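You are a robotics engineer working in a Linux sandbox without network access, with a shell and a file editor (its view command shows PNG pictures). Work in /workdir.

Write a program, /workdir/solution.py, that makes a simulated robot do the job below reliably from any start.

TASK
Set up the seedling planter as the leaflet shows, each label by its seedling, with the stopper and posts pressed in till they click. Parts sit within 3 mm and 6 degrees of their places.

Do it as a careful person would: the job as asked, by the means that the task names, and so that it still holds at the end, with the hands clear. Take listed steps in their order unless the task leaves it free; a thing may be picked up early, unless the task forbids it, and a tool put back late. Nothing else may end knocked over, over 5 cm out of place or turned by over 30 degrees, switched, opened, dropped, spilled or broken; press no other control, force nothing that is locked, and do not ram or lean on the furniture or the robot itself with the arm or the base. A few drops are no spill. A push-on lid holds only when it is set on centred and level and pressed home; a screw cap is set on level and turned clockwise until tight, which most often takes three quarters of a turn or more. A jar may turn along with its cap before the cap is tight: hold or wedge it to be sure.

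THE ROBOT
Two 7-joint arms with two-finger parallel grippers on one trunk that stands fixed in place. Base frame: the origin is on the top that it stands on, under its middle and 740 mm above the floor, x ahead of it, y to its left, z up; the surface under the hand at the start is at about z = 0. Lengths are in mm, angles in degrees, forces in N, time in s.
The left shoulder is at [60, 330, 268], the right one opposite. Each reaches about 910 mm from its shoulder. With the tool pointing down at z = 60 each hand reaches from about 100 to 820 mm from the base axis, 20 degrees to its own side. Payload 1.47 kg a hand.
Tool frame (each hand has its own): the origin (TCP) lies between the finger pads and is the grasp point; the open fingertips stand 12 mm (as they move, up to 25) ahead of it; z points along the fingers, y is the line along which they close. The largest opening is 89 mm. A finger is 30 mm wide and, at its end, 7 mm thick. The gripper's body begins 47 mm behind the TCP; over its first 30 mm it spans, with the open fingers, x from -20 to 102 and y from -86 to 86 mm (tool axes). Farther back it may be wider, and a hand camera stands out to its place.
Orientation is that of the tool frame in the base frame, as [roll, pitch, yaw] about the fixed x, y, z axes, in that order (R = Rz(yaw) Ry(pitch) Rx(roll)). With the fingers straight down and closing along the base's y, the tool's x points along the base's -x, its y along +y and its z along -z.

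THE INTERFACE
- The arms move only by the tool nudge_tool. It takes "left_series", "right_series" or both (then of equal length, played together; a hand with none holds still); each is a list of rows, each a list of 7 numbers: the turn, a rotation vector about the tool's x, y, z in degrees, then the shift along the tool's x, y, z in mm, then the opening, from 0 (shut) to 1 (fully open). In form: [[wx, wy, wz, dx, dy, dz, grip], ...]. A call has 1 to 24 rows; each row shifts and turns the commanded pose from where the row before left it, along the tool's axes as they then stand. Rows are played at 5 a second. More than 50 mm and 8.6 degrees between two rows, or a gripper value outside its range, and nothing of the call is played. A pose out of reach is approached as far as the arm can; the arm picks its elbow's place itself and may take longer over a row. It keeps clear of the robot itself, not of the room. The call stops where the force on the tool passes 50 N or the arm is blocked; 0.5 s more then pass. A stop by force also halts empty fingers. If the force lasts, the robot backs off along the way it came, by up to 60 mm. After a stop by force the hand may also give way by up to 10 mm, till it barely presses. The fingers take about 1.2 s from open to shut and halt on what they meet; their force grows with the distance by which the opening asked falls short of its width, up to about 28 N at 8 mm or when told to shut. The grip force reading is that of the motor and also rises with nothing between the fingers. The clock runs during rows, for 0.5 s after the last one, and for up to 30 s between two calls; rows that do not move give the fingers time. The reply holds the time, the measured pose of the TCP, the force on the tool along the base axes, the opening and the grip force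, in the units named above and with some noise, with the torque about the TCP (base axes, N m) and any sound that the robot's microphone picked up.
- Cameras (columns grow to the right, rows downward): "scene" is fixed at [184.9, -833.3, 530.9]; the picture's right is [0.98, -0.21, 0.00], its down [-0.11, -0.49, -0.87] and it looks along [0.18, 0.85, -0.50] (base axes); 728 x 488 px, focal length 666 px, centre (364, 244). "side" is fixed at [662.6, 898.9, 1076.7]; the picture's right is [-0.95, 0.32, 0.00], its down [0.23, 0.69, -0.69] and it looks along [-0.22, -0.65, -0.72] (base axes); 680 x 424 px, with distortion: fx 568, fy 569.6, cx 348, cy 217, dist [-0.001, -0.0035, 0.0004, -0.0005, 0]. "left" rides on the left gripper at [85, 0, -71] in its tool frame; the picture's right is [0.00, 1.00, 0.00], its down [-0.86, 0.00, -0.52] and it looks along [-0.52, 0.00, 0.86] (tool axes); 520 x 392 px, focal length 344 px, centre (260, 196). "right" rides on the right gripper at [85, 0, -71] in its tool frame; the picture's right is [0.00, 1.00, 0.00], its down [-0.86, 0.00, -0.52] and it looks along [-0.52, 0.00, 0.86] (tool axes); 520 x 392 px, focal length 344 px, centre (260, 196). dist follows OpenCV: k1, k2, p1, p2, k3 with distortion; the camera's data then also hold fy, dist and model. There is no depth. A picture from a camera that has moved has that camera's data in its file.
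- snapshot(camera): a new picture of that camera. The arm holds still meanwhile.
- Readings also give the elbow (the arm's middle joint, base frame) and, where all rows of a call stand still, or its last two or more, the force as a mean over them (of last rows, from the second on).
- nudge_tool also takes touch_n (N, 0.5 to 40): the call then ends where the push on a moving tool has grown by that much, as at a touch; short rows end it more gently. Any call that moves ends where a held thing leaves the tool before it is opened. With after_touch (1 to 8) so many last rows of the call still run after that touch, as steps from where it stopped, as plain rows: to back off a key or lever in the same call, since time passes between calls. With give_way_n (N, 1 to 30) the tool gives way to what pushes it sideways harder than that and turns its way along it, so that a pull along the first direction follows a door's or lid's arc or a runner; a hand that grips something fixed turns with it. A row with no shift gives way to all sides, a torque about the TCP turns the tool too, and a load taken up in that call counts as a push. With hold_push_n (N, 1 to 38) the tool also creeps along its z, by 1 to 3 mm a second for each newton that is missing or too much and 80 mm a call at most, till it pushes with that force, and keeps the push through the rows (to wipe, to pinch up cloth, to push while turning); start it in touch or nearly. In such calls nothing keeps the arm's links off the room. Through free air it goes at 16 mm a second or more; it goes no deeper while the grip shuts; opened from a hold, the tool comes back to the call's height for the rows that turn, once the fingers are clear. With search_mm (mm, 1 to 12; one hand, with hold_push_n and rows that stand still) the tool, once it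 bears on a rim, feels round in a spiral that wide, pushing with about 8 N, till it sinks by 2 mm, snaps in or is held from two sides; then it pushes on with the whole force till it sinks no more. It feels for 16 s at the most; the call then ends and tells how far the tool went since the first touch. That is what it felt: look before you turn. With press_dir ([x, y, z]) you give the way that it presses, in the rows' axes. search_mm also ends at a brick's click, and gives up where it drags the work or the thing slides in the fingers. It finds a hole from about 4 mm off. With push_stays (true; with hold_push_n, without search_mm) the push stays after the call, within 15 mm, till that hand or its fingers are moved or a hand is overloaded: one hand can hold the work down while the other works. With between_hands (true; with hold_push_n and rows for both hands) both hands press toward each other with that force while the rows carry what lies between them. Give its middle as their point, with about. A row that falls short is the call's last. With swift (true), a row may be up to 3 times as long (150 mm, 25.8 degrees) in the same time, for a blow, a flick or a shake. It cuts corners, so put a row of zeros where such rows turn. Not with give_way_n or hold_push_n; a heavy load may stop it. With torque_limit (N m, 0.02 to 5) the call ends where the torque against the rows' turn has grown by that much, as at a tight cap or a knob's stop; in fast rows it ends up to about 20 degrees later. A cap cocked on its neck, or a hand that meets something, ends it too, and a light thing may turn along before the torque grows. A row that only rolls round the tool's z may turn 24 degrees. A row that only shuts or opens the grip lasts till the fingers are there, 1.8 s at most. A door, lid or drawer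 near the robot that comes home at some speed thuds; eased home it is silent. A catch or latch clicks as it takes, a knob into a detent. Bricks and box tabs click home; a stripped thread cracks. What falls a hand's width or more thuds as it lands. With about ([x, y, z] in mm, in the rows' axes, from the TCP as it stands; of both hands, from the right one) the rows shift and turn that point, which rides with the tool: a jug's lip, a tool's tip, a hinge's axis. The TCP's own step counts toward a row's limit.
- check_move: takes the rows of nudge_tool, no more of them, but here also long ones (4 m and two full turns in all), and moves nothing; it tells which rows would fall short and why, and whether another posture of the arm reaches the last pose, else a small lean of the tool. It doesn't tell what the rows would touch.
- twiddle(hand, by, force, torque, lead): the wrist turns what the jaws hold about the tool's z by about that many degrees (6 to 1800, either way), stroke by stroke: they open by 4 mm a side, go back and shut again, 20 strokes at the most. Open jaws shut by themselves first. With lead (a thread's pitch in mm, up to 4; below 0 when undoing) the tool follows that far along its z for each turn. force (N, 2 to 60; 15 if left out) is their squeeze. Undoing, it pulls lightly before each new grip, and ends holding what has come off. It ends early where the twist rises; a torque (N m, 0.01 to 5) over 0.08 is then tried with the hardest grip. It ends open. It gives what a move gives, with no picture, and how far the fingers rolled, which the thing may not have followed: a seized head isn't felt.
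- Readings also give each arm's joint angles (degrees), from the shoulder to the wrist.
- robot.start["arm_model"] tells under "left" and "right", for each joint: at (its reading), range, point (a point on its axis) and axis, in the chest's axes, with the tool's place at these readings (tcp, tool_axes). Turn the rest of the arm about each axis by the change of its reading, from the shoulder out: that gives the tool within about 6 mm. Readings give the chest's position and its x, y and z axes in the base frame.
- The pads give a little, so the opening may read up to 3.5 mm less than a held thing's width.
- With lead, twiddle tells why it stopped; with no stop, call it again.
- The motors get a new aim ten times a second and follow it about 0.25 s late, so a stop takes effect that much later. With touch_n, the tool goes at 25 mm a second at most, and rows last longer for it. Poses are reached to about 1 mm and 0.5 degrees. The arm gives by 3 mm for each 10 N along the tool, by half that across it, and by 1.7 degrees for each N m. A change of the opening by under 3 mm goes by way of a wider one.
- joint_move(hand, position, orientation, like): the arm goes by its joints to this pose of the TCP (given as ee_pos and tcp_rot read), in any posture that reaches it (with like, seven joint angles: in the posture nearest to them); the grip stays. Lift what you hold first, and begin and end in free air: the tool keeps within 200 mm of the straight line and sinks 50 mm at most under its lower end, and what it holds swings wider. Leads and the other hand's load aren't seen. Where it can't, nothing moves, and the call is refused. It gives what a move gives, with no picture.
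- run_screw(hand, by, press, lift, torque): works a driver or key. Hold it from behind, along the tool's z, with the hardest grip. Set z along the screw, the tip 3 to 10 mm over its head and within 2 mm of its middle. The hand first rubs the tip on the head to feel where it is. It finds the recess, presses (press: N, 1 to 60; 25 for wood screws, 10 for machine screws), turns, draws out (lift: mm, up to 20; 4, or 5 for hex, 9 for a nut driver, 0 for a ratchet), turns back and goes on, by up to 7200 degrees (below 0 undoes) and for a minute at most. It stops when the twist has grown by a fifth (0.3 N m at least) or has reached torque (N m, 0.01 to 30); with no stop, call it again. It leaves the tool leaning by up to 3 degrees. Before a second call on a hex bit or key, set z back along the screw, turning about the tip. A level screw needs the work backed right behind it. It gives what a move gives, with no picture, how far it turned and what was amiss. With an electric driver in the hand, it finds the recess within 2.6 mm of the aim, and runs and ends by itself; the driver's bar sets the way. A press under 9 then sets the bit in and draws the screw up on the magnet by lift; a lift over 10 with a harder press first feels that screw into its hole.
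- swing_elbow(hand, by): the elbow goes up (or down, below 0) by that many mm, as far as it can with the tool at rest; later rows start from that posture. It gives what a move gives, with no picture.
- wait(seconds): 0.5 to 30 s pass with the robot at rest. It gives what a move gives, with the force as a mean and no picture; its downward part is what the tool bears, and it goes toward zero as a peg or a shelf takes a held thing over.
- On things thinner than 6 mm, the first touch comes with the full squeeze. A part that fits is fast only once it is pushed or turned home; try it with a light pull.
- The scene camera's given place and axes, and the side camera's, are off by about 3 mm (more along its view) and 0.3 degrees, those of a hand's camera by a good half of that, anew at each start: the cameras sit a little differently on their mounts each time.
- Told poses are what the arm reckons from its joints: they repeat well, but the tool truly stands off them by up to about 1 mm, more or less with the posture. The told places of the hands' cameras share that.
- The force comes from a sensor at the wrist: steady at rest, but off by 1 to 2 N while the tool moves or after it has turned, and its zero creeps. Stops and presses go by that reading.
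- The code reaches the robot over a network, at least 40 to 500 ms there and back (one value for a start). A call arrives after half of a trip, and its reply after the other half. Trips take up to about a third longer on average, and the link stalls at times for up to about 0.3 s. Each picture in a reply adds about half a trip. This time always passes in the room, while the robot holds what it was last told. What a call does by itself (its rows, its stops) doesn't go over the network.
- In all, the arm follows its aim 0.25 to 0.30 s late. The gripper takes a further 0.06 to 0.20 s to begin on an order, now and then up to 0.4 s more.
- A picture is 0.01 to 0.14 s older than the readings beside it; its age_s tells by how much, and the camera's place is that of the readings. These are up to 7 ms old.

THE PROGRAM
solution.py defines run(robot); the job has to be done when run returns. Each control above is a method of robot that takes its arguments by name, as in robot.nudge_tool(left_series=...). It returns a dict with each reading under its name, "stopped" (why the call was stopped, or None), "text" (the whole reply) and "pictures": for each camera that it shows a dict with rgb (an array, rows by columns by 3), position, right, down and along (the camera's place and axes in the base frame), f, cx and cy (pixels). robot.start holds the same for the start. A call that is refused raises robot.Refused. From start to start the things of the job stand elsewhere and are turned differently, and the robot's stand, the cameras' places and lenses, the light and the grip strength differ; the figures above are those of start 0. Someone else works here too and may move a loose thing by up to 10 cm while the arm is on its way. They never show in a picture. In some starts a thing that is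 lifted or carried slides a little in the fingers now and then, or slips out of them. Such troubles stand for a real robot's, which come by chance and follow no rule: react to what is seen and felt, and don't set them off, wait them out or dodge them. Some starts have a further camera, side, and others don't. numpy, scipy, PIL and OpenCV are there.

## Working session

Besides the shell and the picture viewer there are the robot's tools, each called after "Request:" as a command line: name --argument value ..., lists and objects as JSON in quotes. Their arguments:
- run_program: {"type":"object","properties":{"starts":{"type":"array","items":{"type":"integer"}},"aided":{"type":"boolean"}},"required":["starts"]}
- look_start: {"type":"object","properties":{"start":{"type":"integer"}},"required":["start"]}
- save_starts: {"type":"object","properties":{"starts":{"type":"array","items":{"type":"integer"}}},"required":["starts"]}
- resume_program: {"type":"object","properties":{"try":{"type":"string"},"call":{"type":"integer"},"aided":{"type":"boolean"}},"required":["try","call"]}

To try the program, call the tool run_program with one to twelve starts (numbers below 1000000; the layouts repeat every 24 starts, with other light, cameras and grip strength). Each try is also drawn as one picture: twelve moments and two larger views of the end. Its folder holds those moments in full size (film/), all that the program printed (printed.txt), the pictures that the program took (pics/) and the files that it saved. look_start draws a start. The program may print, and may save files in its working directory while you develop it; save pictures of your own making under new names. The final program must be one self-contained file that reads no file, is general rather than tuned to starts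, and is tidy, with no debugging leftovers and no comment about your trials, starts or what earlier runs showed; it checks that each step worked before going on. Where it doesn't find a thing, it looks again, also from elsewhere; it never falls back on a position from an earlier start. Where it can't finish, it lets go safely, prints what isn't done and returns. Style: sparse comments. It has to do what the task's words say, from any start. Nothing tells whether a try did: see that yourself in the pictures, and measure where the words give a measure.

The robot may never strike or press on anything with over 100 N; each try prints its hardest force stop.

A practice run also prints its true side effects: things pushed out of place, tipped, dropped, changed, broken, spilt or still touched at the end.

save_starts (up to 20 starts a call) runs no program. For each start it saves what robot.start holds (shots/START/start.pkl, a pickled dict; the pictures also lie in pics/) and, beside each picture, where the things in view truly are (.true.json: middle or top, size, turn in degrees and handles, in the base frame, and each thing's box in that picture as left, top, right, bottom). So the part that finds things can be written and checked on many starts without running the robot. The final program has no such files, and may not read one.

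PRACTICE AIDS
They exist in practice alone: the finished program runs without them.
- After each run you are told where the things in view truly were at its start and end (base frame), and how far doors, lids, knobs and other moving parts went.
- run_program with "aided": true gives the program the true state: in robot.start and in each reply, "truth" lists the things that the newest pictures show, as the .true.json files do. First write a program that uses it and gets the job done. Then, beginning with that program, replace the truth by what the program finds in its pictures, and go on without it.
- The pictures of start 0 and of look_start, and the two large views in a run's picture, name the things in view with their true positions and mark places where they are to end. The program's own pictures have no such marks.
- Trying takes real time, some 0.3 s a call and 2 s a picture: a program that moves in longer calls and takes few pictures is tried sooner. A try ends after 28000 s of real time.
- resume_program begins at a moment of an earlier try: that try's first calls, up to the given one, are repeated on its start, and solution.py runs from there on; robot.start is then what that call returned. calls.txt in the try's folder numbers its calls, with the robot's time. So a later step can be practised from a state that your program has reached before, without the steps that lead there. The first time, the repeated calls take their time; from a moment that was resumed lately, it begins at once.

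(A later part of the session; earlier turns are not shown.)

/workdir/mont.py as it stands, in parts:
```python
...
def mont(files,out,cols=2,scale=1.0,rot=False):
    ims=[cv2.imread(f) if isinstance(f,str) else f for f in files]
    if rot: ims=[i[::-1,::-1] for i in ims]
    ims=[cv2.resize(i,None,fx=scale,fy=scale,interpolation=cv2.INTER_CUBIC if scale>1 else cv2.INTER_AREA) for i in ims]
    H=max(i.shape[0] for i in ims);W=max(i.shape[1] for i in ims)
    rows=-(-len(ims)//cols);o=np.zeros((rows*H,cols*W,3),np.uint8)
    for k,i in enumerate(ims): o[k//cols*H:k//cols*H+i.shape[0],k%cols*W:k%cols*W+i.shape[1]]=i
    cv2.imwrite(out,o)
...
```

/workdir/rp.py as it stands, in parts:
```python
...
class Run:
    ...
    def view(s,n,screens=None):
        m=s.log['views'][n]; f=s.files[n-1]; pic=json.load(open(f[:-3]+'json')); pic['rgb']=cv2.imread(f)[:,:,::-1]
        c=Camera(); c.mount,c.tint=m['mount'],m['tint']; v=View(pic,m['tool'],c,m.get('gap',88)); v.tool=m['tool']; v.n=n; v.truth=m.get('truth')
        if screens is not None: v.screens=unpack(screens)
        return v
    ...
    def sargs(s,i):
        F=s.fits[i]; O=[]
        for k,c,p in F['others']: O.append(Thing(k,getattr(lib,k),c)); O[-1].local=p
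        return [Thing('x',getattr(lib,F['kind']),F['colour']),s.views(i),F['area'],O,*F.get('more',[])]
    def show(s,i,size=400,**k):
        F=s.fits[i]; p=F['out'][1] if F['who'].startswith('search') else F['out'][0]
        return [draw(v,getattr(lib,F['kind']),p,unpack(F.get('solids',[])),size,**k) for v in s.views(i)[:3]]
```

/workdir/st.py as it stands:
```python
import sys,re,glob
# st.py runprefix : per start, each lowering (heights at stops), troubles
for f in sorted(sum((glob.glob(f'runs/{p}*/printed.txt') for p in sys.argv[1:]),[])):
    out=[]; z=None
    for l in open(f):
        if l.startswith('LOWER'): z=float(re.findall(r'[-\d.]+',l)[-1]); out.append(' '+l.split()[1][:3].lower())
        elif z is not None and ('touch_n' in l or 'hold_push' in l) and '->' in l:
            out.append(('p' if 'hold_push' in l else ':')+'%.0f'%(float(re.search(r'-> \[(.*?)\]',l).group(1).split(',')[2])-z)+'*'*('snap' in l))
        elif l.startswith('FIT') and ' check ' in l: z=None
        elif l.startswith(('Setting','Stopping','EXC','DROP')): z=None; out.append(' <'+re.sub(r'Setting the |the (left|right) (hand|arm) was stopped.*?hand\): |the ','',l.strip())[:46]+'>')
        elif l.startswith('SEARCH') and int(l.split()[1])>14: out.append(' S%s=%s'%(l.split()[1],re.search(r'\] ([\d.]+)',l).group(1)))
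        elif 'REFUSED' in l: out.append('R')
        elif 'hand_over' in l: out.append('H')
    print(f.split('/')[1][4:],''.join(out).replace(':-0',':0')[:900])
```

View /workdir/v/a.png

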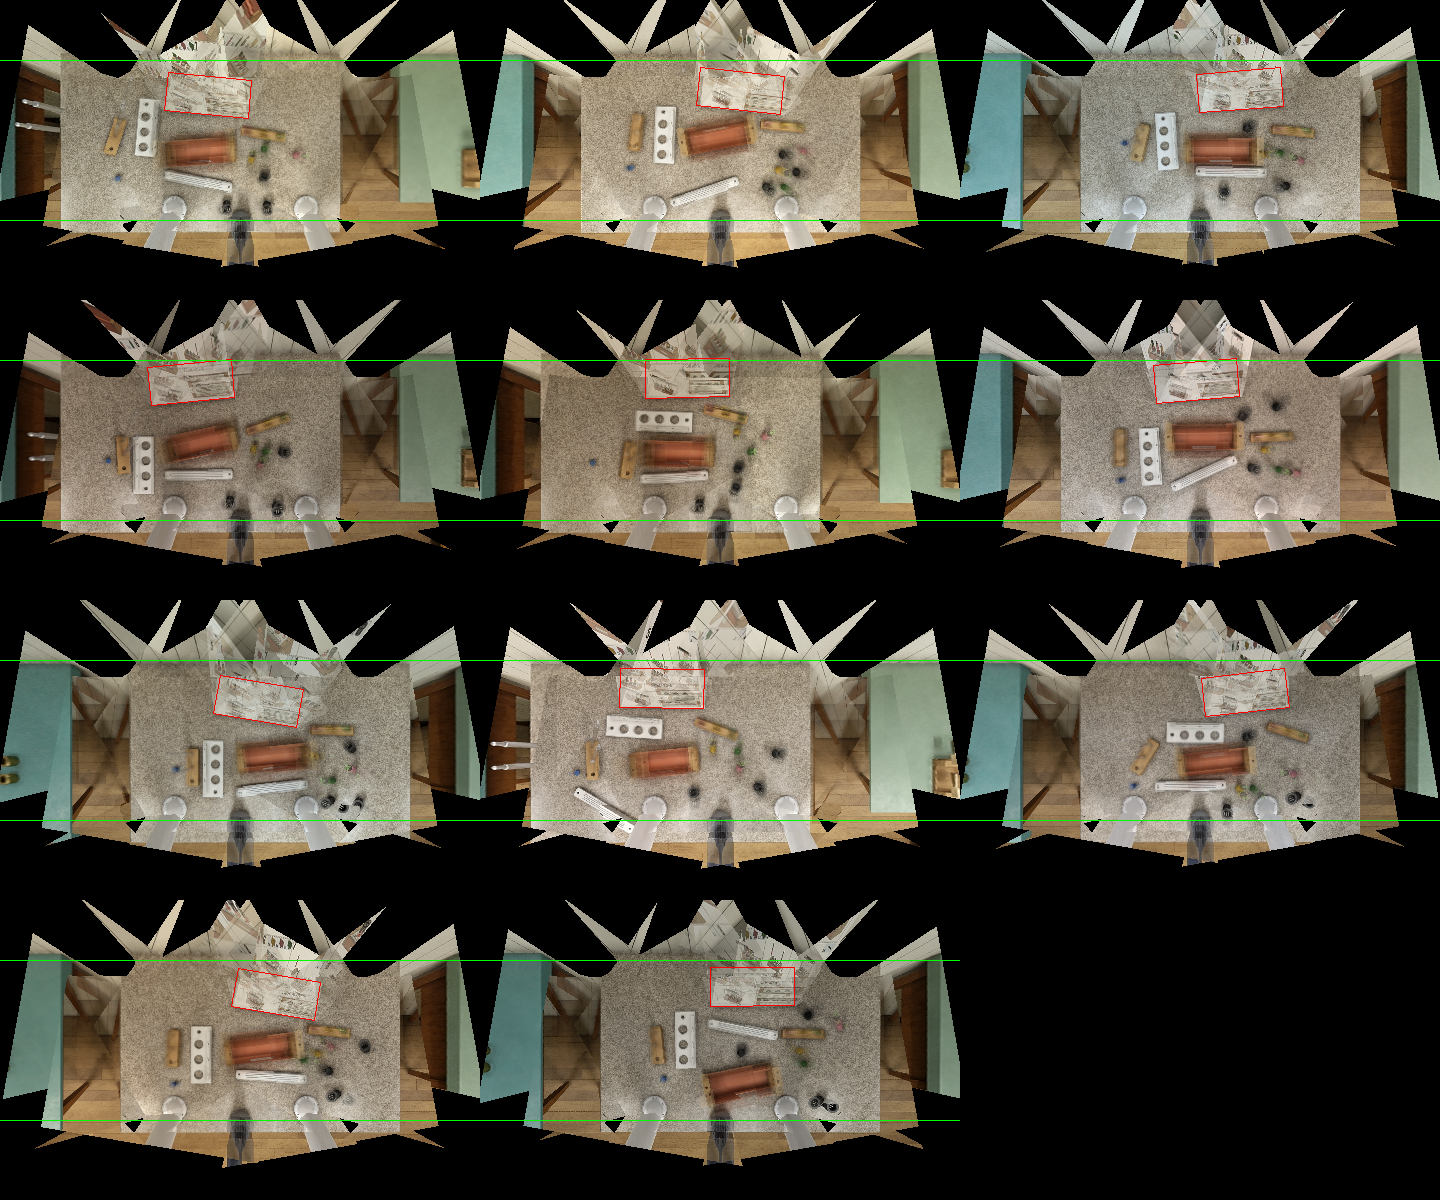

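```bash
cd /workdir && for s in 119 116; do echo == $s; grep -n 'force on the tool passed' runs/017_start$s/printed.txt | grep '#' | head -3 | cut -c1-260; done; echo; ls runs/017_start113; tail -n 12 runs/017_start113/printed.txt | cut -c1-200; tail -n 3 runs/017_start113/calls.txt; grep -c . runs/017_start113/calls.txt; for s in 108 109 110 111 112 114 115 116 117 118 119; do tail -n 1 runs/017_start$s/calls.txt | cut -c1-40; done; wc -c runs/017_start*/printed.txt
```

```text
== 119
1060:  # 1279.9 joint l [716.6  88.4 247.8]  -> [727.3, 323.8, 280.5] [-179.3, -31.4, 3.2] F[0.0, 1.2, -0.2] T[-0.1, -0.01, -0.08] o28.8/0.0 [ -2.  16.   3. 100.  -7.  33.  10.] ['stops so far: 1, the hardest at 50 N', 'stopped (left hand): the force on the to
1064:  # 1283.2 joint l [716.6  88.4 247.8]  -> [729.3, 312.1, 279.9] [179.8, -32.4, 2.5] F[0.4, 0.0, 0.6] T[0.0, 0.07, 0.01] o28.8/0.1 [ -2.  16.   4. 101.  -6.  31.   9.] ['stops so far: 2, the hardest at 50 N', 'stopped (left hand): the force on the tool pa
== 116
1166:  # 1332.6 joint r [ 528.1 -622.4  424.7]  -> [706.1, -192.0, 392.0] [174.1, -16.2, 28.1] F[-3.3, -1.1, -2.1] T[0.21, -0.38, 0.04] o26.0/0.0 [  7.  27.   8.  60.  -6.  77. -13.] ['stops so far: 1, the hardest at 62 N', 'stopped (right hand): the force on 

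calls.txt
film
film.png
pics
printed.txt
solution.py
PIC 85 right call 563
SEARCH 179 basil label [83, 84, 85] 1.51 [441. -96.  36.] -95 1 ([441.0, -96.0, 37.0], -96.0, 0)
  # 1038.3 nudge r 1x[0. 0. 0. 0. 0. 0.] g89  -> [355.9, -46.3, 342.6] [-180.0, -7.8, 150.1] F[0.9, -1.3, -5.6] T[0.27, 0.23, -0.01] o88.8/0.1  
  # 1039.9 joint r [416.9 -82.2 190.5]  -> [417.2, -82.3, 190.6] [-179.9, -7.9, 150.1] F[0.7, -1.4, -5.3] T[0.26, 0.19, -0.01] o88.8/0.0 [  33.   -1.   -2.  124.    8.   61. -123.] 
  # 1041.3 wait r []  -> [417.0, -82.4, 190.4] [-180.0, -7.8, 150.1] F[0.9, -1.2, -5.2] T[0.24, 0.23, 0.0] o88.8/0.1  
PIC 86 right call 567
  # 1044.9 joint r [454.4 -72.1 190.5]  -> [454.5, -71.6, 190.8] [179.9, -7.9, 59.9] F[-1.0, 0.0, 1.3] T[0.01, -0.15, -0.02] o88.8/0.0 [ 31.  -2.   1. 128.   5.  48. -31.] 
  # 1046.3 wait r []  -> [454.8, -72.1, 190.6] [-180.0, -7.9, 60.0] F[-1.0, 0.1, 1.1] T[-0.01, -0.14, -0.01] o88.8/0.0  
PIC 87 right call 570
  # 1050.0 joint r [ 464.5 -109.7  190.5]  -> [465.0, -110.0, 190.0] [-179.8, -7.9, -30.2] F[-0.7, 0.1, 2.2] T[0.02, -0.07, 0.02] o88.8/0.0 [ 28.  -2.   4. 127.  -9.  52.  66.] 
  # 1051.5 wait r []  -> [465.0, -110.0, 189.8] [-179.9, -7.8, -30.1] F[-1.1, 0.3, 2.3] T[-0.01, -0.11, 0.02] o88.8/0.3  
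PIC 88 right call 573
571 1050.0 s joint_move
572 1051.5 s wait
573 1051.9 s snapshot
573
662 969.3 s joint_move
684 1125.2 s joint_move
987 1847.7 s joint_move
864 1538.1 s joint_move
646 883.9 s joint_move
580 920.4 s joint_move
828 1278.1 s joint_move
935 1427.4 s joint_move
899 1467.5 s joint_move
1258 1944.7 s joint_move
963 1458.0 s joint_move
 104688 runs/017_start108/printed.txt
 108400 runs/017_start109/printed.txt
 151954 runs/017_start110/printed.txt
 138752 runs/017_start111/printed.txt
 102072 runs/017_start112/printed.txt
  85580 runs/017_start113/printed.txt
  95428 runs/017_start114/printed.txt
 130861 runs/017_start115/printed.txt
 151351 runs/017_start116/printed.txt
 141919 runs/017_start117/printed.txt
 190631 runs/017_start118/printed.txt
 151181 runs/017_start119/printed.txt
1552817 total
```

```bash
cd /workdir && grep -v '^  #' runs/017_start116/printed.txt | grep -v '^PIC\|^FIT' | sed -n '/PLAN .* POST/,$p' | cut -c1-200 | head -70
```

```text
PLAN 216 POST left c4 g0 w16 r43 t0 left c3 g0 w16 r80 t0
LOWER POST left [0 0] [306.8 123.5  63.5] tool [307.4 123.1 218.2]
The post is in place.
PLAN 226 POST left c3 g0 w16 r80 t0 left c4 g0 w16 r80 t0
DROP post joint_move [298. 638. 280.]
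Setting the post: the post slipped out.
SEARCH 231 post [107, 108, 109] 0.94 [298. 499.  57.] 100 52 ([297.0, 504.0, 51.0], -104.0, 57) ([307.0, 123.0, 151.0], -100.0, 0)
SEARCH 232 post [110, 111, 112] 0.96 [297. 497.  55.] 98 56 ([297.0, 504.0, 51.0], -104.0, 57) ([307.0, 123.0, 151.0], -100.0, 0)
PLAN 250 POST left c8 g7 w16 r37 t34 right c19 g4 w16 r80 t30
LOWER POST right [0 0] [276.7 435.4  64.2] tool [278.8 434.6 218.3]
Setting the post: it does not go in.
Setting the post: the post was laid down for a better grip.
SEARCH 292 post [122, 123, 124] 1.05 [ 324. -163.    7.] -37 90 ([325.0, -162.0, 8.0], 54.0, 90) ([307.0, 123.0, 151.0], -100.0, 0)
SEARCH 293 post [125, 126, 127] 1.19 [ 324. -163.    7.] 144 90 ([325.0, -162.0, 8.0], 54.0, 90) ([307.0, 123.0, 151.0], -100.0, 0)
PLAN 311 POST right c5 g5 w16 r38 t0 left c4 g0 w16 r80 t0
Setting the post: there is no room to put the post down.
LOWER POST left [0 0] [276.5 436.2  64.3] tool [277.2 436.  218.8]
Setting the post: it does not click this way up.
PLAN 340 POST left c4 g9 w16 r80 t0 right c19 g4 w16 r80 t30
LOWER POST right [0 0] [277.  435.   64.2] tool [277.3 431.2 223.5]
The post is in place.
PLAN 354 BAR left c7 g1 w44 r43 t0 left c4 g1 w44 r80 t0
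Setting the light bar: the right arm was stopped on its way: stopped (right hand): the force on the tool passed its limit at 62 N (the readings are from after the stop); the commanded pose is now the 
PLAN 355 BAR left c7 g1 w44 r43 t0 left c4 g1 w44 r80 t0
DROP light bar joint_move [ 65. 572. 166.]
Setting the light bar: the light bar slipped out.
SEARCH 359 light bar [149, 150, 151] 1.64 [108. 544.  20.] -120 170 ([110.0, 548.0, 10.0], 60.0, 180)
SEARCH 360 light bar [152, 153, 154] 1.61 [105. 546.  15.] -120 170 ([110.0, 548.0, 10.0], 60.0, 180)
PLAN 378 BAR None None
Stopping (dev skip) no hand has room to take the light bar 
The light bar is in place.
The planter is set up.
                                                                                                                                                                                                        
```

```bash
cd /workdir && free -m; cat /sys/fs/cgroup/memory.max /sys/fs/cgroup/memory.events /sys/fs/cgroup/memory.peak 2>/dev/null; dmesg 2>/dev/null | tail -5; du -sh runs; df -h . | tail -1; cat > t_a.py <<'E'
from rp import *
import resource
r=Run('017_start116')
def m(): return resource.getrusage(resource.RUSAGE_SELF).ru_maxrss//1024
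print(m())
for i,F in enumerate(r.fits):
    if F['who'].startswith('search'):
        a=r.sargs(i); t=time.time(); getattr(lib,F['who'])(*a); print(i,F['who'],F['name'],m(),round(time.time()-t,1))
E
./py t_a.py
```

```text
               total        used        free      shared  buff/cache   available
Mem:            3984         332        3301          13         578        3651
Swap:              0           0           0
2.1G	runs
/dev/vda        252G  3.6G   78G   5% /
127
0 search_standing leaflet 204 1.7
1 search_standing trough 242 1.9
2 search_standing deck 242 2.0
3 search_standing light bar 242 1.6
4 search_standing label holder 242 1.3
5 search_standing post holder 242 1.6
8 search_standing stopper 242 3.1
9 search_standing net cup 242 5.0
10 search_standing net cup 242 4.4
11 search_standing net cup 242 3.7
12 search_standing basil seedling 242 0.9
13 search_standing radish seedling 242 0.9
14 search_standing squash seedling 242 0.9
19 search_fallen deck 263 4.0
20 search_fallen deck 263 4.2
63 search_fallen net cup 293 4.5
64 search_fallen net cup 300 4.7
111 search_fallen radish seedling 300 2.1
112 search_fallen radish seedling 300 1.5
161 search_fallen basil label 329 3.0
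162 search_fallen basil label 348 3.0
231 search_fallen post 348 3.0
232 search_fallen post 348 2.9
292 search_fallen post 348 2.8
293 search_fallen post 348 2.6
359 search_fallen light bar 348 2.8
360 search_fallen light bar 348 2.5
```

```bash
cd /workdir && for s in 108 115 118 119 117; do echo == $s; grep -v '^  #\|^PIC\|^FIT' runs/017_start$s/printed.txt | grep -B3 'Stopping' | cut -c1-170; done; echo; grep -v '^  #\|^PIC\|^FIT' runs/017_start118/printed.txt | grep -A16 'DROP squash label' | cut -c1-170
```

```text
== 108
SEARCH 217 light bar [101, 102, 103] 1.78 [247. 195.  10.] -83 0 ([247.0, 195.0, 10.0], -83.0, 0)
SEARCH 218 light bar [104, 105, 106] 1.81 [247. 195.  10.] -83 0 ([247.0, 195.0, 10.0], -83.0, 0)
PLAN 236 BAR None None
Stopping (dev skip) no hand has room to take the light bar 
== 115
SEARCH 263 light bar [119, 120, 121] 0.69 [  41. -333.   79.] -60 160 ([116.0, -161.0, 22.0], -75.0, 90)
SEARCH 264 light bar [122, 123] 0.94 [ 124. -376.  249.] 178 142 ([116.0, -161.0, 22.0], -75.0, 90)
PLAN 282 BAR None None
Stopping (dev skip) no hand has room to take the light bar 
== 118
SEARCH 129 radish seedling [69, 70, 71] 1.44 [ 348. -196.   87.] -81 84 ([348.0, -195.0, 87.0], 25.0, 86)
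SEARCH 130 radish seedling [72, 73, 74] 1.44 [ 349. -196.   87.] -81 84 ([348.0, -195.0, 87.0], 25.0, 86)
PLAN 148 SEEDLING None None
Stopping (dev skip) no hand has room to take the radish seedling 
--
SEARCH 454 squash label [190, 191, 192] 1.45 [ 319. -400.    2.] -1 91 ([319.0, -400.0, 2.0], 0.0, 90)
PLAN 472 LABEL right c7 g102 w40 r39 t2 None
Setting the squash label: the squash label was laid down for a better grip.
Stopping (dev skip) the squash label could not be set 
== 119
SEARCH 154 squash seedling [77, 78, 79] 0.79 [ 210. -129.   64.] 125 22 ([218.0, -138.0, 107.0], -97.0, 8)
SEARCH 155 squash seedling [80, 81, 82] 0.93 [ 209. -130.   61.] 130 24 ([218.0, -138.0, 107.0], -97.0, 8)
PLAN 173 SEEDLING None None
Stopping (dev skip) no hand has room to take the squash seedling 
--
SEARCH 226 post [128, 129, 130] 0.63 [ 722. -561.  163.] 42 143 ([373.0, 311.0, 95.0], -84.0, 0) ([-280.0, -44.0, -732.0], -76.0, 90)
SEARCH 227 post [131, 132, 133] 0.67 [  19. -357.  170.] 133 1 ([373.0, 311.0, 95.0], -84.0, 0) ([-280.0, -44.0, -732.0], -76.0, 90)
SEARCH 228 post [134, 135, 136] 0.0 ([373.0, 311.0, 95.0], -84.0, 0) ([-280.0, -44.0, -732.0], -76.0, 90)
Stopping (dev skip) the post cannot be found 
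== 117

DROP squash label joint_move [ 440. -441.  175.]
Setting the squash label: the squash label slipped out.
SEARCH 188 squash label [91, 92, 93] 1.52 [ 400. -435.    3.] -26 94 ([400.0, -434.0, 2.0], -25.0, 90)
SEARCH 189 squash label [94, 95, 96] 1.32 [ 401. -435.    2.] -25 89 ([400.0, -434.0, 2.0], -25.0, 90)
PLAN 207 LABEL right c13 g122 w37 r4 t1 None
Setting the squash label: the squash label slipped out.
SEARCH 210 squash label [99, 100, 101] 1.31 [ 299. -433.    2.] -172 90 ([299.0, -432.0, 2.0], 8.0, 90)
SEARCH 211 squash label [102, 103, 104] 1.61 [ 298. -433.    2.] -172 90 ([299.0, -432.0, 2.0], 8.0, 90)
PLAN 229 LABEL right c7 g103 w40 r40 t0 None
Setting the squash label: the squash label is not where it was.
SEARCH 233 squash label [107, 108, 109] 1.52 [ 227. -435.    2.] -172 90 ([227.0, -435.0, 2.0], 8.0, 90)
SEARCH 234 squash label [110, 111, 112] 1.25 [ 227. -435.    2.] 7 91 ([227.0, -435.0, 2.0], 8.0, 90)
PLAN 252 LABEL right c17 g102 w40 r39 t1 None
Setting the squash label: the squash label was laid down for a better grip.
SEARCH 255 squash label [115, 116, 117] 1.5 [ 320. -400.    2.] 0 91 ([320.0, -400.0, 2.0], 0.0, 90)
SEARCH 256 squash label [118, 119, 120] 1.47 [ 320. -400.    2.] 0 90 ([320.0, -400.0, 2.0], 0.0, 90)
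PLAN 274 LABEL right c7 g102 w40 r40 t1 None
```

```bash
cd /workdir && cat > t_a.py <<'E'
from rp import *
ims=[]
for s,i in ((108,218),(118,130),(119,155),(111,197)):
    r=Run('017_start%d'%s); ims+=r.show(i,360,pad=70)
r=Run('017_start115'); ims+=[cv2.resize(r.view(n).rgb[:,:,::-1],(360,271)) for n in (119,120,121)]
fs=sorted(glob.glob('runs/017_start113/pics/*.png'),key=lambda f:int(f.split('/')[-1].split('_')[0]))[-3:]
ims+=[cv2.resize(cv2.imread(f)[106:286,170:350],(360,360)) for f in fs]
mont([ims[k] for k in (0,1,2,3,4,5,6,7,8,9,10,11,12,13,14,15,16,17)],'v/a.png',6,.8)
E
./py t_a.py
```

```text
(no output)
```

View /workdir/v/a.png

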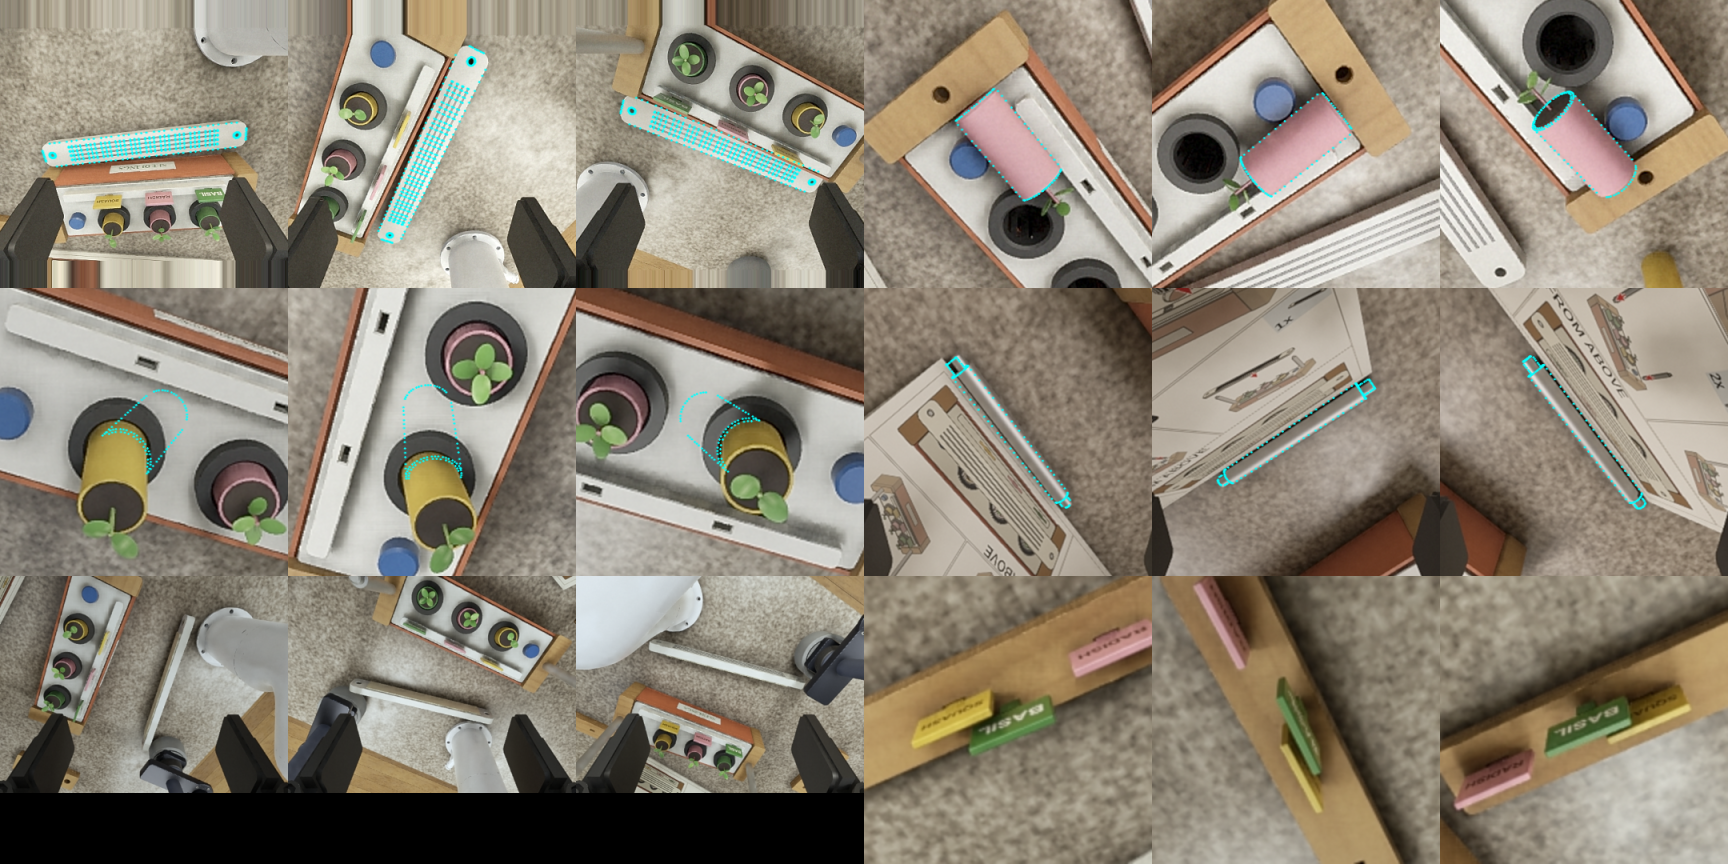

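```bash
cd /workdir && sed -n '/DROP basil label/,$p' runs/017_start113/printed.txt | sed -n '/PLAN/,/Setting/p' | head -24 | cut -c1-230; grep 'PLAN.*LABEL' runs/017_start113/printed.txt
```

```text
PLAN 110 LABEL left c17 g0 w4 r1 t0 left c9 g0 w4 r13 t0
  # 699.9 nudge l 1x[0. 0. 0. 0. 0. 0.] g10  -> [70.7, 720.2, 439.9] [179.9, -0.1, 88.0] F[-0.3, 0.2, 0.0] T[-0.02, -0.04, 0.0] o9.9/0.0  
  # 702.8 joint r [ 446.2 -558.7  315.6]  -> [446.7, -557.3, 314.9] [177.2, -4.1, -60.4] F[-0.4, 0.0, 1.1] T[0.02, -0.07, 0.01] o88.8/0.0 [-31.  -8.   2. 112.  -4.  74.  33.] 
  # 705.8 joint r [  70.  -720.   439.6]  -> [71.0, -720.5, 439.5] [-180.0, 0.1, -87.9] F[-0.3, 0.0, -0.2] T[0.01, -0.05, 0.0] o88.8/0.0 [-85. -13.  -2.  96.  -1.  98.   0.] 
  # 707.8 joint l [406.3 650.2 358.8]  -> [406.7, 649.3, 358.5] [-179.8, 0.3, 26.6] F[-2.7, 1.2, -1.2] T[-0.16, -0.39, -0.02] o9.9/0.0 [-44.  -1.   1.  97.  -0.  85. -16.] 
  # 710.6 joint l [592.2 304.4 262.7]  -> [592.6, 305.4, 262.1] [-179.7, 0.2, -34.1] F[-2.2, 0.7, -0.5] T[-0.08, -0.31, -0.03] o9.9/0.1 [  3.  11.   0.  98.  -0.  71. -31.] 
  # 713.4 joint l [440.9 -95.8 156.1]  -> [440.3, -95.7, 155.9] [179.8, -0.1, -95.3] F[0.4, -0.5, 0.5] T[0.07, 0.06, 0.0] o9.9/0.0 [ 47.  23.   1.  99.  -0.  58. -47.] 
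  # 714.8 wait l []  -> [440.5, -95.6, 156.0] [179.8, -0.1, -95.2] F[0.4, -0.5, 0.6] T[0.08, 0.06, 0.0] o9.9/0.0  
PIC 57 left call 385
FIT 111 measure LABEL [57] 1.0 [ 0.5  0.2 -0. ] [-0.   0.  -0.1] 1.0 24
  # 716.8 nudge l 2x[ 0.2 -0.1  0.1 -0.2 -1.1 31.8] g10  -> [442.3, -95.5, 124.8] [-179.7, 0.3, -95.2] F[0.3, -0.1, 0.8] T[0.02, 0.05, 0.0] o9.9/0.1  
  # 719.0 nudge l 6x[-0. -0.  0.  0. -0. 30.] g10 {'touch_n': 5} -> [441.8, -95.5, 93.9] [-179.7, 0.4, -95.2] F[0.0, 0.4, -0.7] T[-0.06, 0.0, 0.0] o9.9/0.0  
  # 720.4 wait l []  -> [441.7, -95.6, 94.8] [-179.7, 0.3, -95.2] F[-0.2, 0.1, -0.2] T[-0.01, -0.03, 0.0] o9.9/0.1  
PIC 58 left call 389
FIT 112 measure LABEL [58] 1.0 [-0.1  0.1 -0.1] [ 0.1 -0.  -0.1] 0.96 23
  # 722.1 nudge l 1x[-0.  -0.1  0.1 -0.1  0.1  9.1] g10  -> [441.7, -95.8, 85.1] [-179.7, 0.3, -95.2] F[-0.1, 0.3, -0.4] T[-0.04, -0.03, 0.0] o9.9/0.1  
  # 723.5 wait l []  -> [441.6, -95.7, 85.3] [-179.7, 0.3, -95.2] F[-0.4, 0.1, -0.2] T[-0.02, -0.07, 0.0] o9.9/0.1  
  # 724.6 nudge l 1x[-0.2  0.1  0.2 -0.1  0.3  2. ] g10  -> [441.5, -94.7, 82.9] [179.8, 0.3, -95.7] F[-0.1, 0.1, -0.3] T[0.0, -0.01, 0.0] o9.9/0.1  
  # 726.0 wait l []  -> [441.4, -95.1, 83.3] [179.9, 0.3, -95.7] F[0.0, 0.2, -0.1] T[-0.04, 0.01, 0.0] o9.9/0.1  
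  # 727.2 nudge l 1x[ 0.   0.1 -0.1  0.4  0.1  2. ] g10  -> [441.2, -96.1, 81.6] [179.9, 0.3, -95.8] F[0.4, -0.1, 0.2] T[0.01, 0.06, 0.01] o9.9/0.1  
  # 728.5 wait l []  -> [441.2, -95.8, 81.5] [179.9, 0.3, -95.7] F[0.2, -0.2, 0.2] T[0.04, 0.03, 0.01] o9.9/0.1  
  # 729.7 nudge l 1x[-0.  0. -0. -0. -0.  4.] g10 {'touch_n': 5} -> [441.3, -95.7, 77.4] [179.9, 0.3, -95.7] F[0.0, 0.3, 0.1] T[-0.05, 0.0, -0.01] o9.9/0.2  
  # 731.5 nudge l 5x[-0.  0. -0. -0. -0. 18.] g10 {'touch_n': 3} -> [441.3, -96.0, 69.0] [179.9, 0.3, -95.8] F[0.2, 0.0, 0.2] T[-0.01, 0.01, 0.0] o9.9/0.0  ["stopped in row 4 (left hand): the force on the tool changed by as much a
Setting the basil label: the basil label is out of the fingers' reach.
PLAN 86 LABEL right c4 g1 w4 r43 t0 right c10 g1 w4 r13 t0
PLAN 110 LABEL left c17 g0 w4 r1 t0 left c9 g0 w4 r13 t0
PLAN 132 LABEL left c16 g0 w4 r1 t0 left c9 g0 w4 r13 t0
PLAN 154 LABEL left c16 g0 w4 r1 t0 left c9 g0 w4 r13 t0
PLAN 176 LABEL left c16 g0 w4 r1 t1 left c9 g0 w4 r13 t0
```

```bash
cd /workdir && grep -B4 -A1 'slipped out' runs/016_start*/printed.txt | cut -c1-300 | sed 's/printed.txt//'; grep 'Setting' runs/016_start*/printed.txt | cut -c1-150; grep -B2 -A1 REFUSED runs/017_start117/printed.txt | cut -c1-300
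```

```text
runs/016_start107/-  # 492.2 nudge r 5x[  0.  -0.  -0.   0.  -0. -20.] g0  -> [409.5, -438.8, 67.1] [-180.0, -0.1, -85.8] F[0.0, 0.1, -0.1] T[-0.03, 0.0, 0.0] o4.0/25.8  
runs/016_start107/-  # 494.0 nudge r 6x[  0.   -0.   -0.    0.1  -0.1 -83.1] g0  -> [409.0, -438.3, 149.9] [-180.0, -0.1, -85.8] F[-0.2, -0.2, -0.2] T[0.03, -0.01, -0.01] o4.0/26.0  
runs/016_start107/-  # 497.3 joint r [450.2 -96.2 169.2]  -> [456.2, -118.1, 167.2] [-180.0, 0.2, 83.1] F[-0.6, 0.9, 0.0] T[-0.11, -0.07, -0.01] o0.0/20.9 [ 14.   0.  14. 127.  -0.  53. -55.] ['heard: thud', 'stopped (right hand): the held thing left the tool; the commanded pose is now th
runs/016_start107/-  # 498.4 nudge r 1x[0. 0. 0. 0. 0. 0.] g11  -> [457.0, -119.8, 167.3] [-180.0, 0.3, 82.8] F[-0.2, 0.2, 0.2] T[-0.04, -0.03, -0.01] o10.9/0.0  
runs/016_start107/:Setting the basil label: the basil label slipped out.
runs/016_start107/-  # 499.8 nudge r 4x[ -0.    0.   -0.   -0.2  -0.  -30. ] g11  -> [457.1, -119.7, 197.8] [-180.0, 0.2, 82.7] F[0.0, 0.3, 0.1] T[-0.05, 0.0, 0.0] o10.9/0.1  
--
runs/016_start107/-FIT 166 <genexpr> LABEL [91] 0.6 [ 0.  -0.2 -0. ] [-0.   0.   0.1] 0.83 19
runs/016_start107/-FIT 167 <genexpr> LABEL [91] 2 [-0.  -0.2  0. ] [-0.   0.1  0.1] 0.83 19
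runs/016_start107/-  # 809.6 joint r [ 411.6 -663.9  324.7]  -> [410.8, -665.2, 324.5] [180.0, 0.1, -150.0] F[-0.5, -2.1, -0.4] T[0.31, -0.08, 0.0] o0.0/22.6 [-35.   1.  -8. 100.   0.  79. 106.] ['heard: thud', 'stopped (right hand): the held thing left the tool; the commanded pose is now
runs/016_start107/-  # 811.6 nudge r 1x[0. 0. 0. 0. 0. 0.] g11  -> [411.5, -663.8, 324.3] [180.0, 0.1, -150.0] F[-0.6, -2.2, -0.3] T[0.34, -0.09, 0.01] o10.9/0.1  
runs/016_start107/:Setting the squash label: the squash label slipped out.
runs/016_start107/-  # 813.1 nudge r 4x[ -0.   -0.   -0.   -0.1   0.  -30. ] g11  -> [411.3, -664.1, 353.9] [180.0, 0.1, -150.0] F[-1.0, -2.0, -0.6] T[0.32, -0.15, 0.0] o10.9/0.0  
--
runs/016_start98/-  # 682.0 nudge r 5x[ -0.    0.   -0.   -0.   -0.1 -20. ] g0  -> [505.1, -227.0, 68.9] [-179.7, 0.2, 80.9] F[0.1, -0.4, -0.5] T[0.06, 0.01, 0.0] o4.2/26.0  
runs/016_start98/-  # 684.0 nudge r 6x[ -0.   -0.   -0.   -0.1  -0.4 -83.4] g0  -> [505.6, -226.8, 152.2] [-179.5, 0.3, 80.9] F[0.1, -0.5, -0.2] T[0.07, 0.0, 0.0] o4.2/25.8  
runs/016_start98/-  # 686.0 joint r [335.1  53.7 171.3]  -> [334.7, 53.8, 171.5] [180.0, 0.2, 93.3] F[-0.6, -0.2, -0.5] T[0.02, -0.09, 0.01] o0.0/22.9 [ 53.   4.   1. 122.  -0.  54. -39.] ['heard: thud', 'stopped (right hand): the held thing left the tool; the commanded pose is now the me
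runs/016_start98/-  # 687.1 nudge r 1x[0. 0. 0. 0. 0. 0.] g11  -> [334.8, 53.7, 171.5] [180.0, 0.2, 93.3] F[-0.5, -0.5, -0.4] T[0.06, -0.07, 0.0] o10.6/0.1  
runs/016_start98/:Setting the squash label: the squash label slipped out.
runs/016_start98/-  # 688.5 nudge r 4x[  0.    0.    0.   -0.1   0.  -30. ] g11  -> [335.6, 53.9, 202.4] [179.9, 0.1, 93.3] F[-0.5, -0.8, -0.6] T[0.09, -0.06, -0.01] o10.6/0.2  
runs/016_start101/printed.txt:Setting the deck: the deck is not where it was.
runs/016_start103/printed.txt:Setting the net cup: the net cup is not where it was.
runs/016_start104/printed.txt:Setting the net cup: the net cup is not where it was.
runs/016_start104/printed.txt:Setting the light bar: it does not go in.
runs/016_start106/printed.txt:Setting the light bar: it does not go in.
runs/016_start107/printed.txt:Setting the basil label: the basil label slipped out.
runs/016_start107/printed.txt:Setting the squash label: it does not go in.
runs/016_start107/printed.txt:Setting the squash label: the deck is not where it was.
runs/016_start107/printed.txt:Setting the squash label: the squash label slipped out.
runs/016_start97/printed.txt:Setting the deck: the deck does not look seated.
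runs/016_start98/printed.txt:Setting the net cup: the right arm finds no way to [  33. -172.  177.].
runs/016_start98/printed.txt:Setting the squash label: the squash label slipped out.
runs/016_start98/printed.txt:Setting the light bar: it does not go in.
  # 861.4 joint l [ 70.  720.  440.2]  -> [71.8, 720.0, 440.0] [-179.8, 0.2, 87.9] F[-0.6, 1.1, -1.2] T[-0.16, -0.09, 0.0] o62.7/0.0 [-85. -13.  -3.  95.  -1.  98.   0.] 
  # 863.1 joint r [ 264.3 -416.7  366.6]  -> [264.2, -416.3, 366.1] [-176.1, 6.4, -33.8] F[-0.2, -0.3, -0.8] T[0.06, -0.06, -0.02] o50.9/0.0 [-56. -46.  15. 129.  14. 103.  -9.] 
  # REFUSED joint_move right [ 164.5 -259.6  196.1] [-29. -80.  35. 162.  29. 109. -19.] it found no way there; nothing moved
  # 864.7 joint r [ 164.5 -259.6  350.2]  -> [163.8, -259.7, 350.1] [179.6, 15.0, 0.1] F[-0.2, -0.3, -0.9] T[0.06, -0.02, -0.03] o50.9/0.0 [-35. -68.  23. 135.  17. 124. -21.] 
  # REFUSED joint_move right [ 164.5 -259.6  196.1] [-29. -80.  35. 162.  29. 109. -19.] it found no way there; nothing moved
  # 867.2 joint r [ 474.  -350.1  411.1]  -> [474.7, -350.4, 410.9] [179.6, -1.8, 17.5] F[-0.4, -0.3, -0.9] T[0.04, -0.09, 0.0] o50.5/0.0 [ -3. -12.   0. 100.   0.  90. -20.] 
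  # 868.8 joint r [ 284.2 -269.9  362.1]  -> [283.7, -270.0, 362.0] [-176.4, 4.7, 16.7] F[-0.2, -0.2, -0.8] T[0.05, -0.04, -0.01] o50.9/0.0 [-14. -45.  15. 129.  12. 100. -19.] 
  # 870.4 joint r [ 164.5 -259.6  220.2]  -> [164.4, -259.5, 220.0] [179.6, 15.2, 0.1] F[-0.2, -0.4, -0.6] T[0.07, -0.03, -0.02] o50.5/0.0 [-29. -78.  32. 158.  26. 111. -19.] 
  # REFUSED joint_move right [ 164.5 -259.6  196.1] [-29. -80.  35. 162.  29. 109. -19.] it found no way there; nothing moved
Setting the basil seedling: the right arm finds no way to [ 164. -260.  196.].
```

```bash
cd /workdir && grep -A2 'left the tool' runs/01*_start*/printed.txt | grep -v '^--' | grep -v '1x\[0. 0. 0. 0. 0. 0.\] g[0-9][0-9]  ->.*o[0-9.]*/0' | sed 's/printed.txt//; s/runs.//; s/F\[.*\] o/o/; s/the commanded pose.*//' | cut -c1-230; python3 st.py 017 | cut -c1-220
```

```text
011_start24/:  # 163.1 nudge l 2x[ 3.9  0.5 -0.1 -0.1  1.7 19.2] g0  -> [306.6, 41.7, 158.1] [-179.2, 0.0, -94.6] o0.0/23.1  ['stopped in row 2 (left hand): the held thing left the tool; 
011_start24/:Setting the deck: the left hand was stopped: stopped in row 2 (left hand): the held thing left the tool; 
011_start24/-  # 164.4 wait l []  -> [307.5, 41.2, 159.4] [-179.1, -0.1, -94.6] o0.0/21.9  
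011_start31/:  # 741.7 nudge r 6x[ -0.   -0.2   0.   -0.2   0.  -83.7] g0  -> [451.3, -289.6, 148.1] [-179.9, 0.4, -95.3] o0.0/16.0  ['stopped in row 6 (right hand): the held thing left the tool; 
011_start31/:Setting the basil label: the right hand was stopped: stopped in row 6 (right hand): the held thing left the tool; 
011_start31/-  # 743.0 wait r []  -> [451.4, -289.6, 148.3] [-179.9, 0.4, -95.3] o0.0/16.2  
016_start107/:  # 497.3 joint r [450.2 -96.2 169.2]  -> [456.2, -118.1, 167.2] [-180.0, 0.2, 83.1] o0.0/20.9 [ 14.   0.  14. 127.  -0.  53. -55.] ['heard: thud', 'stopped (right hand): the held thing left the tool; 
016_start107/-Setting the basil label: the basil label slipped out.
016_start107/:  # 809.6 joint r [ 411.6 -663.9  324.7]  -> [410.8, -665.2, 324.5] [180.0, 0.1, -150.0] o0.0/22.6 [-35.   1.  -8. 100.   0.  79. 106.] ['heard: thud', 'stopped (right hand): the held thing left the tool; 
016_start107/-Setting the squash label: the squash label slipped out.
016_start98/:  # 686.0 joint r [335.1  53.7 171.3]  -> [334.7, 53.8, 171.5] [180.0, 0.2, 93.3] o0.0/22.9 [ 53.   4.   1. 122.  -0.  54. -39.] ['heard: thud', 'stopped (right hand): the held thing left the tool; 
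016_start98/-Setting the squash label: the squash label slipped out.
017_start115/:  # 1159.3 nudge l 8x[  -0.     0.     0.    -0.3   -0.  -118.6] g0  -> [163.7, -154.7, 166.5] [179.8, 0.1, 97.1] o0.0/21.0  ['stopped in row 8 (left hand): the held thing left the tool; 
017_start115/-Setting the light bar: the light bar slipped out.
017_start118/:  # 212.2 nudge l 8x[   0.1    0.2    0.1   -0.1   -0.8 -117.1] g0  -> [326.5, 125.5, 78.0] [169.8, 0.1, -12.0] o0.0/20.6  ['stopped in row 3 (left hand): the held thing left the tool; 
017_start118/-Setting the deck: the deck slipped out.
017_start118/:  # 815.6 joint r [ 310.4 -399.7  139.6]  -> [321.1, -403.4, 142.7] [179.8, -0.3, -3.9] o0.0/21.2 [-15. -35.  -1. 163.  -1.  52. -11.] ['stopped (right hand): the held thing left the tool; 
017_start118/-Setting the squash label: the squash label slipped out.
017_start118/:  # 1830.5 joint r [ 218.2 -149.4  219.5]  -> [220.9, -149.9, 195.8] [179.9, -0.2, 87.2] o0.0/19.6 [ 82. -54. -30. 159. -25.  73. -15.] ['stopped (right hand): the held thing left the tool; 
017_start118/-Setting the light bar: the light bar slipped out.
start108  dec:0 <stopper: stopper is not where it was.> S28=1.85 S29=1.87 sto:7p0*:0 cup:0 <DROP net cup wait [352. 218. 183.]> <net cup: net cup slipped out.> S68=1.61 S69=1.64 cup:0 cup:0 see:0 see:-1:-1 see:0 lab:9p-0
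start109  <DROP deck nudge_tool [427. 247.  57.]> <deck: deck slipped out.> S19=1.5 S20=1.47 dec:-1 sto:1* cup:0 cup:0 cup:0 see:0 see:0 see:0 lab:9p-1:-1 lab:9p-0:0 lab:0 pos:0* pos:0* <DROP light bar joint_move [143.  
start110  <DROP deck joint_move [423. 129. 172.]> <deck: deck slipped out.> S19=1.53 S20=1.49 <deck: deck was laid down for a better grip.> S41=1.52 S42=1.5 dec:0 <DROP stopper nudge_tool [386. 377. 154.]> <stopper: stop
start111  <DROP deck joint_move [276. 526. 280.]> <deck: deck slipped out.> S19=0.87 S20=1.51 S35=0.0 dec:0 sto:0* cup:0 cup:0 <DROP net cup nudge_tool [104.  52.  84.]> <net cup: net cup slipped out.> S80=1.42 S81=1.48H
start112  dec:0 sto:7p0*:0 cup:0 cup:0 cup:0 see:0 see:0 see:0 lab:0 <DROP radish label nudge_tool [548.  53.  68.]> <radish label: radish label slipped out.> S103=1.2 S104=1.47 lab:0 lab:10p0:0 pos:0* <DROP post nudge_t
start113  dec:0 sto:0* cup:0 cup:0 cup:0 see:1 see:0 see:0 <DROP basil label joint_move [ 422. -200.  156.> <basil label: basil label slipped out.> S91=1.51 S92=1.56 <basil label: basil label is out of fingers' re> S113=
start114  dec:0 sto:1* cup:35p-0:0 cup:0 cup:0 see:-1 see:0:0 see:0 lab:10p-1:-1 lab:13p4:4p4:4 lab:9p0:0 pos:-1* pos:9p-5*:-5 bar:6
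start115  <deck: deck is not where it was.> S20=1.52 S21=1.52 dec:-1 sto:8p2*:2 cup:0 <DROP net cup joint_move [ 356. -557.  180.]> <net cup: net cup slipped out.> S69=1.68 S70=1.74 cup:0 cup:0 <DROP basil seedling wait 
start116  <DROP deck joint_move [501. 426. 172.]> <deck: deck slipped out.> S19=1.48 S20=1.47 dec:-1 sto:0* <DROP net cup wait [295. 376. 184.]> <net cup: net cup slipped out.> S63=1.58 S64=1.68 cup:0 cup:0 see:2 <DROP r
start117  dec:0 sto:7p1*:1 <DROP net cup nudge_tool [ 122. -486.   87.]> <net cup: net cup slipped out.> S37=1.47 S38=1.48 S47=0.49 <net cup: net cup is not where it was.> S61=1.46 S62=1.55 S71=0.69 S72=1.65 S75=0.68 S76
start118  <DROP deck nudge_tool [328. 155.  56.]> <deck: deck slipped out.> S19=1.5 S20=1.51 <deck: deck slipped out.> S42=1.45 S43=1.42 dec:13:32 <deck: it does not go in.> dec:0 sto:1* cup:0 cup:0 cup:36p0:0 see:0 <DRO
start119  <deck: deck is not where it was.> S20=1.5 S21=1.5 S23=0.0 dec:0 <DROP stopper joint_move [284.  51. 223.]> <stopper: stopper slipped out.> S52=1.64 S53=1.69HH sto:0* cup:0 cup:0 cup:1 <DROP basil seedling nudge
```

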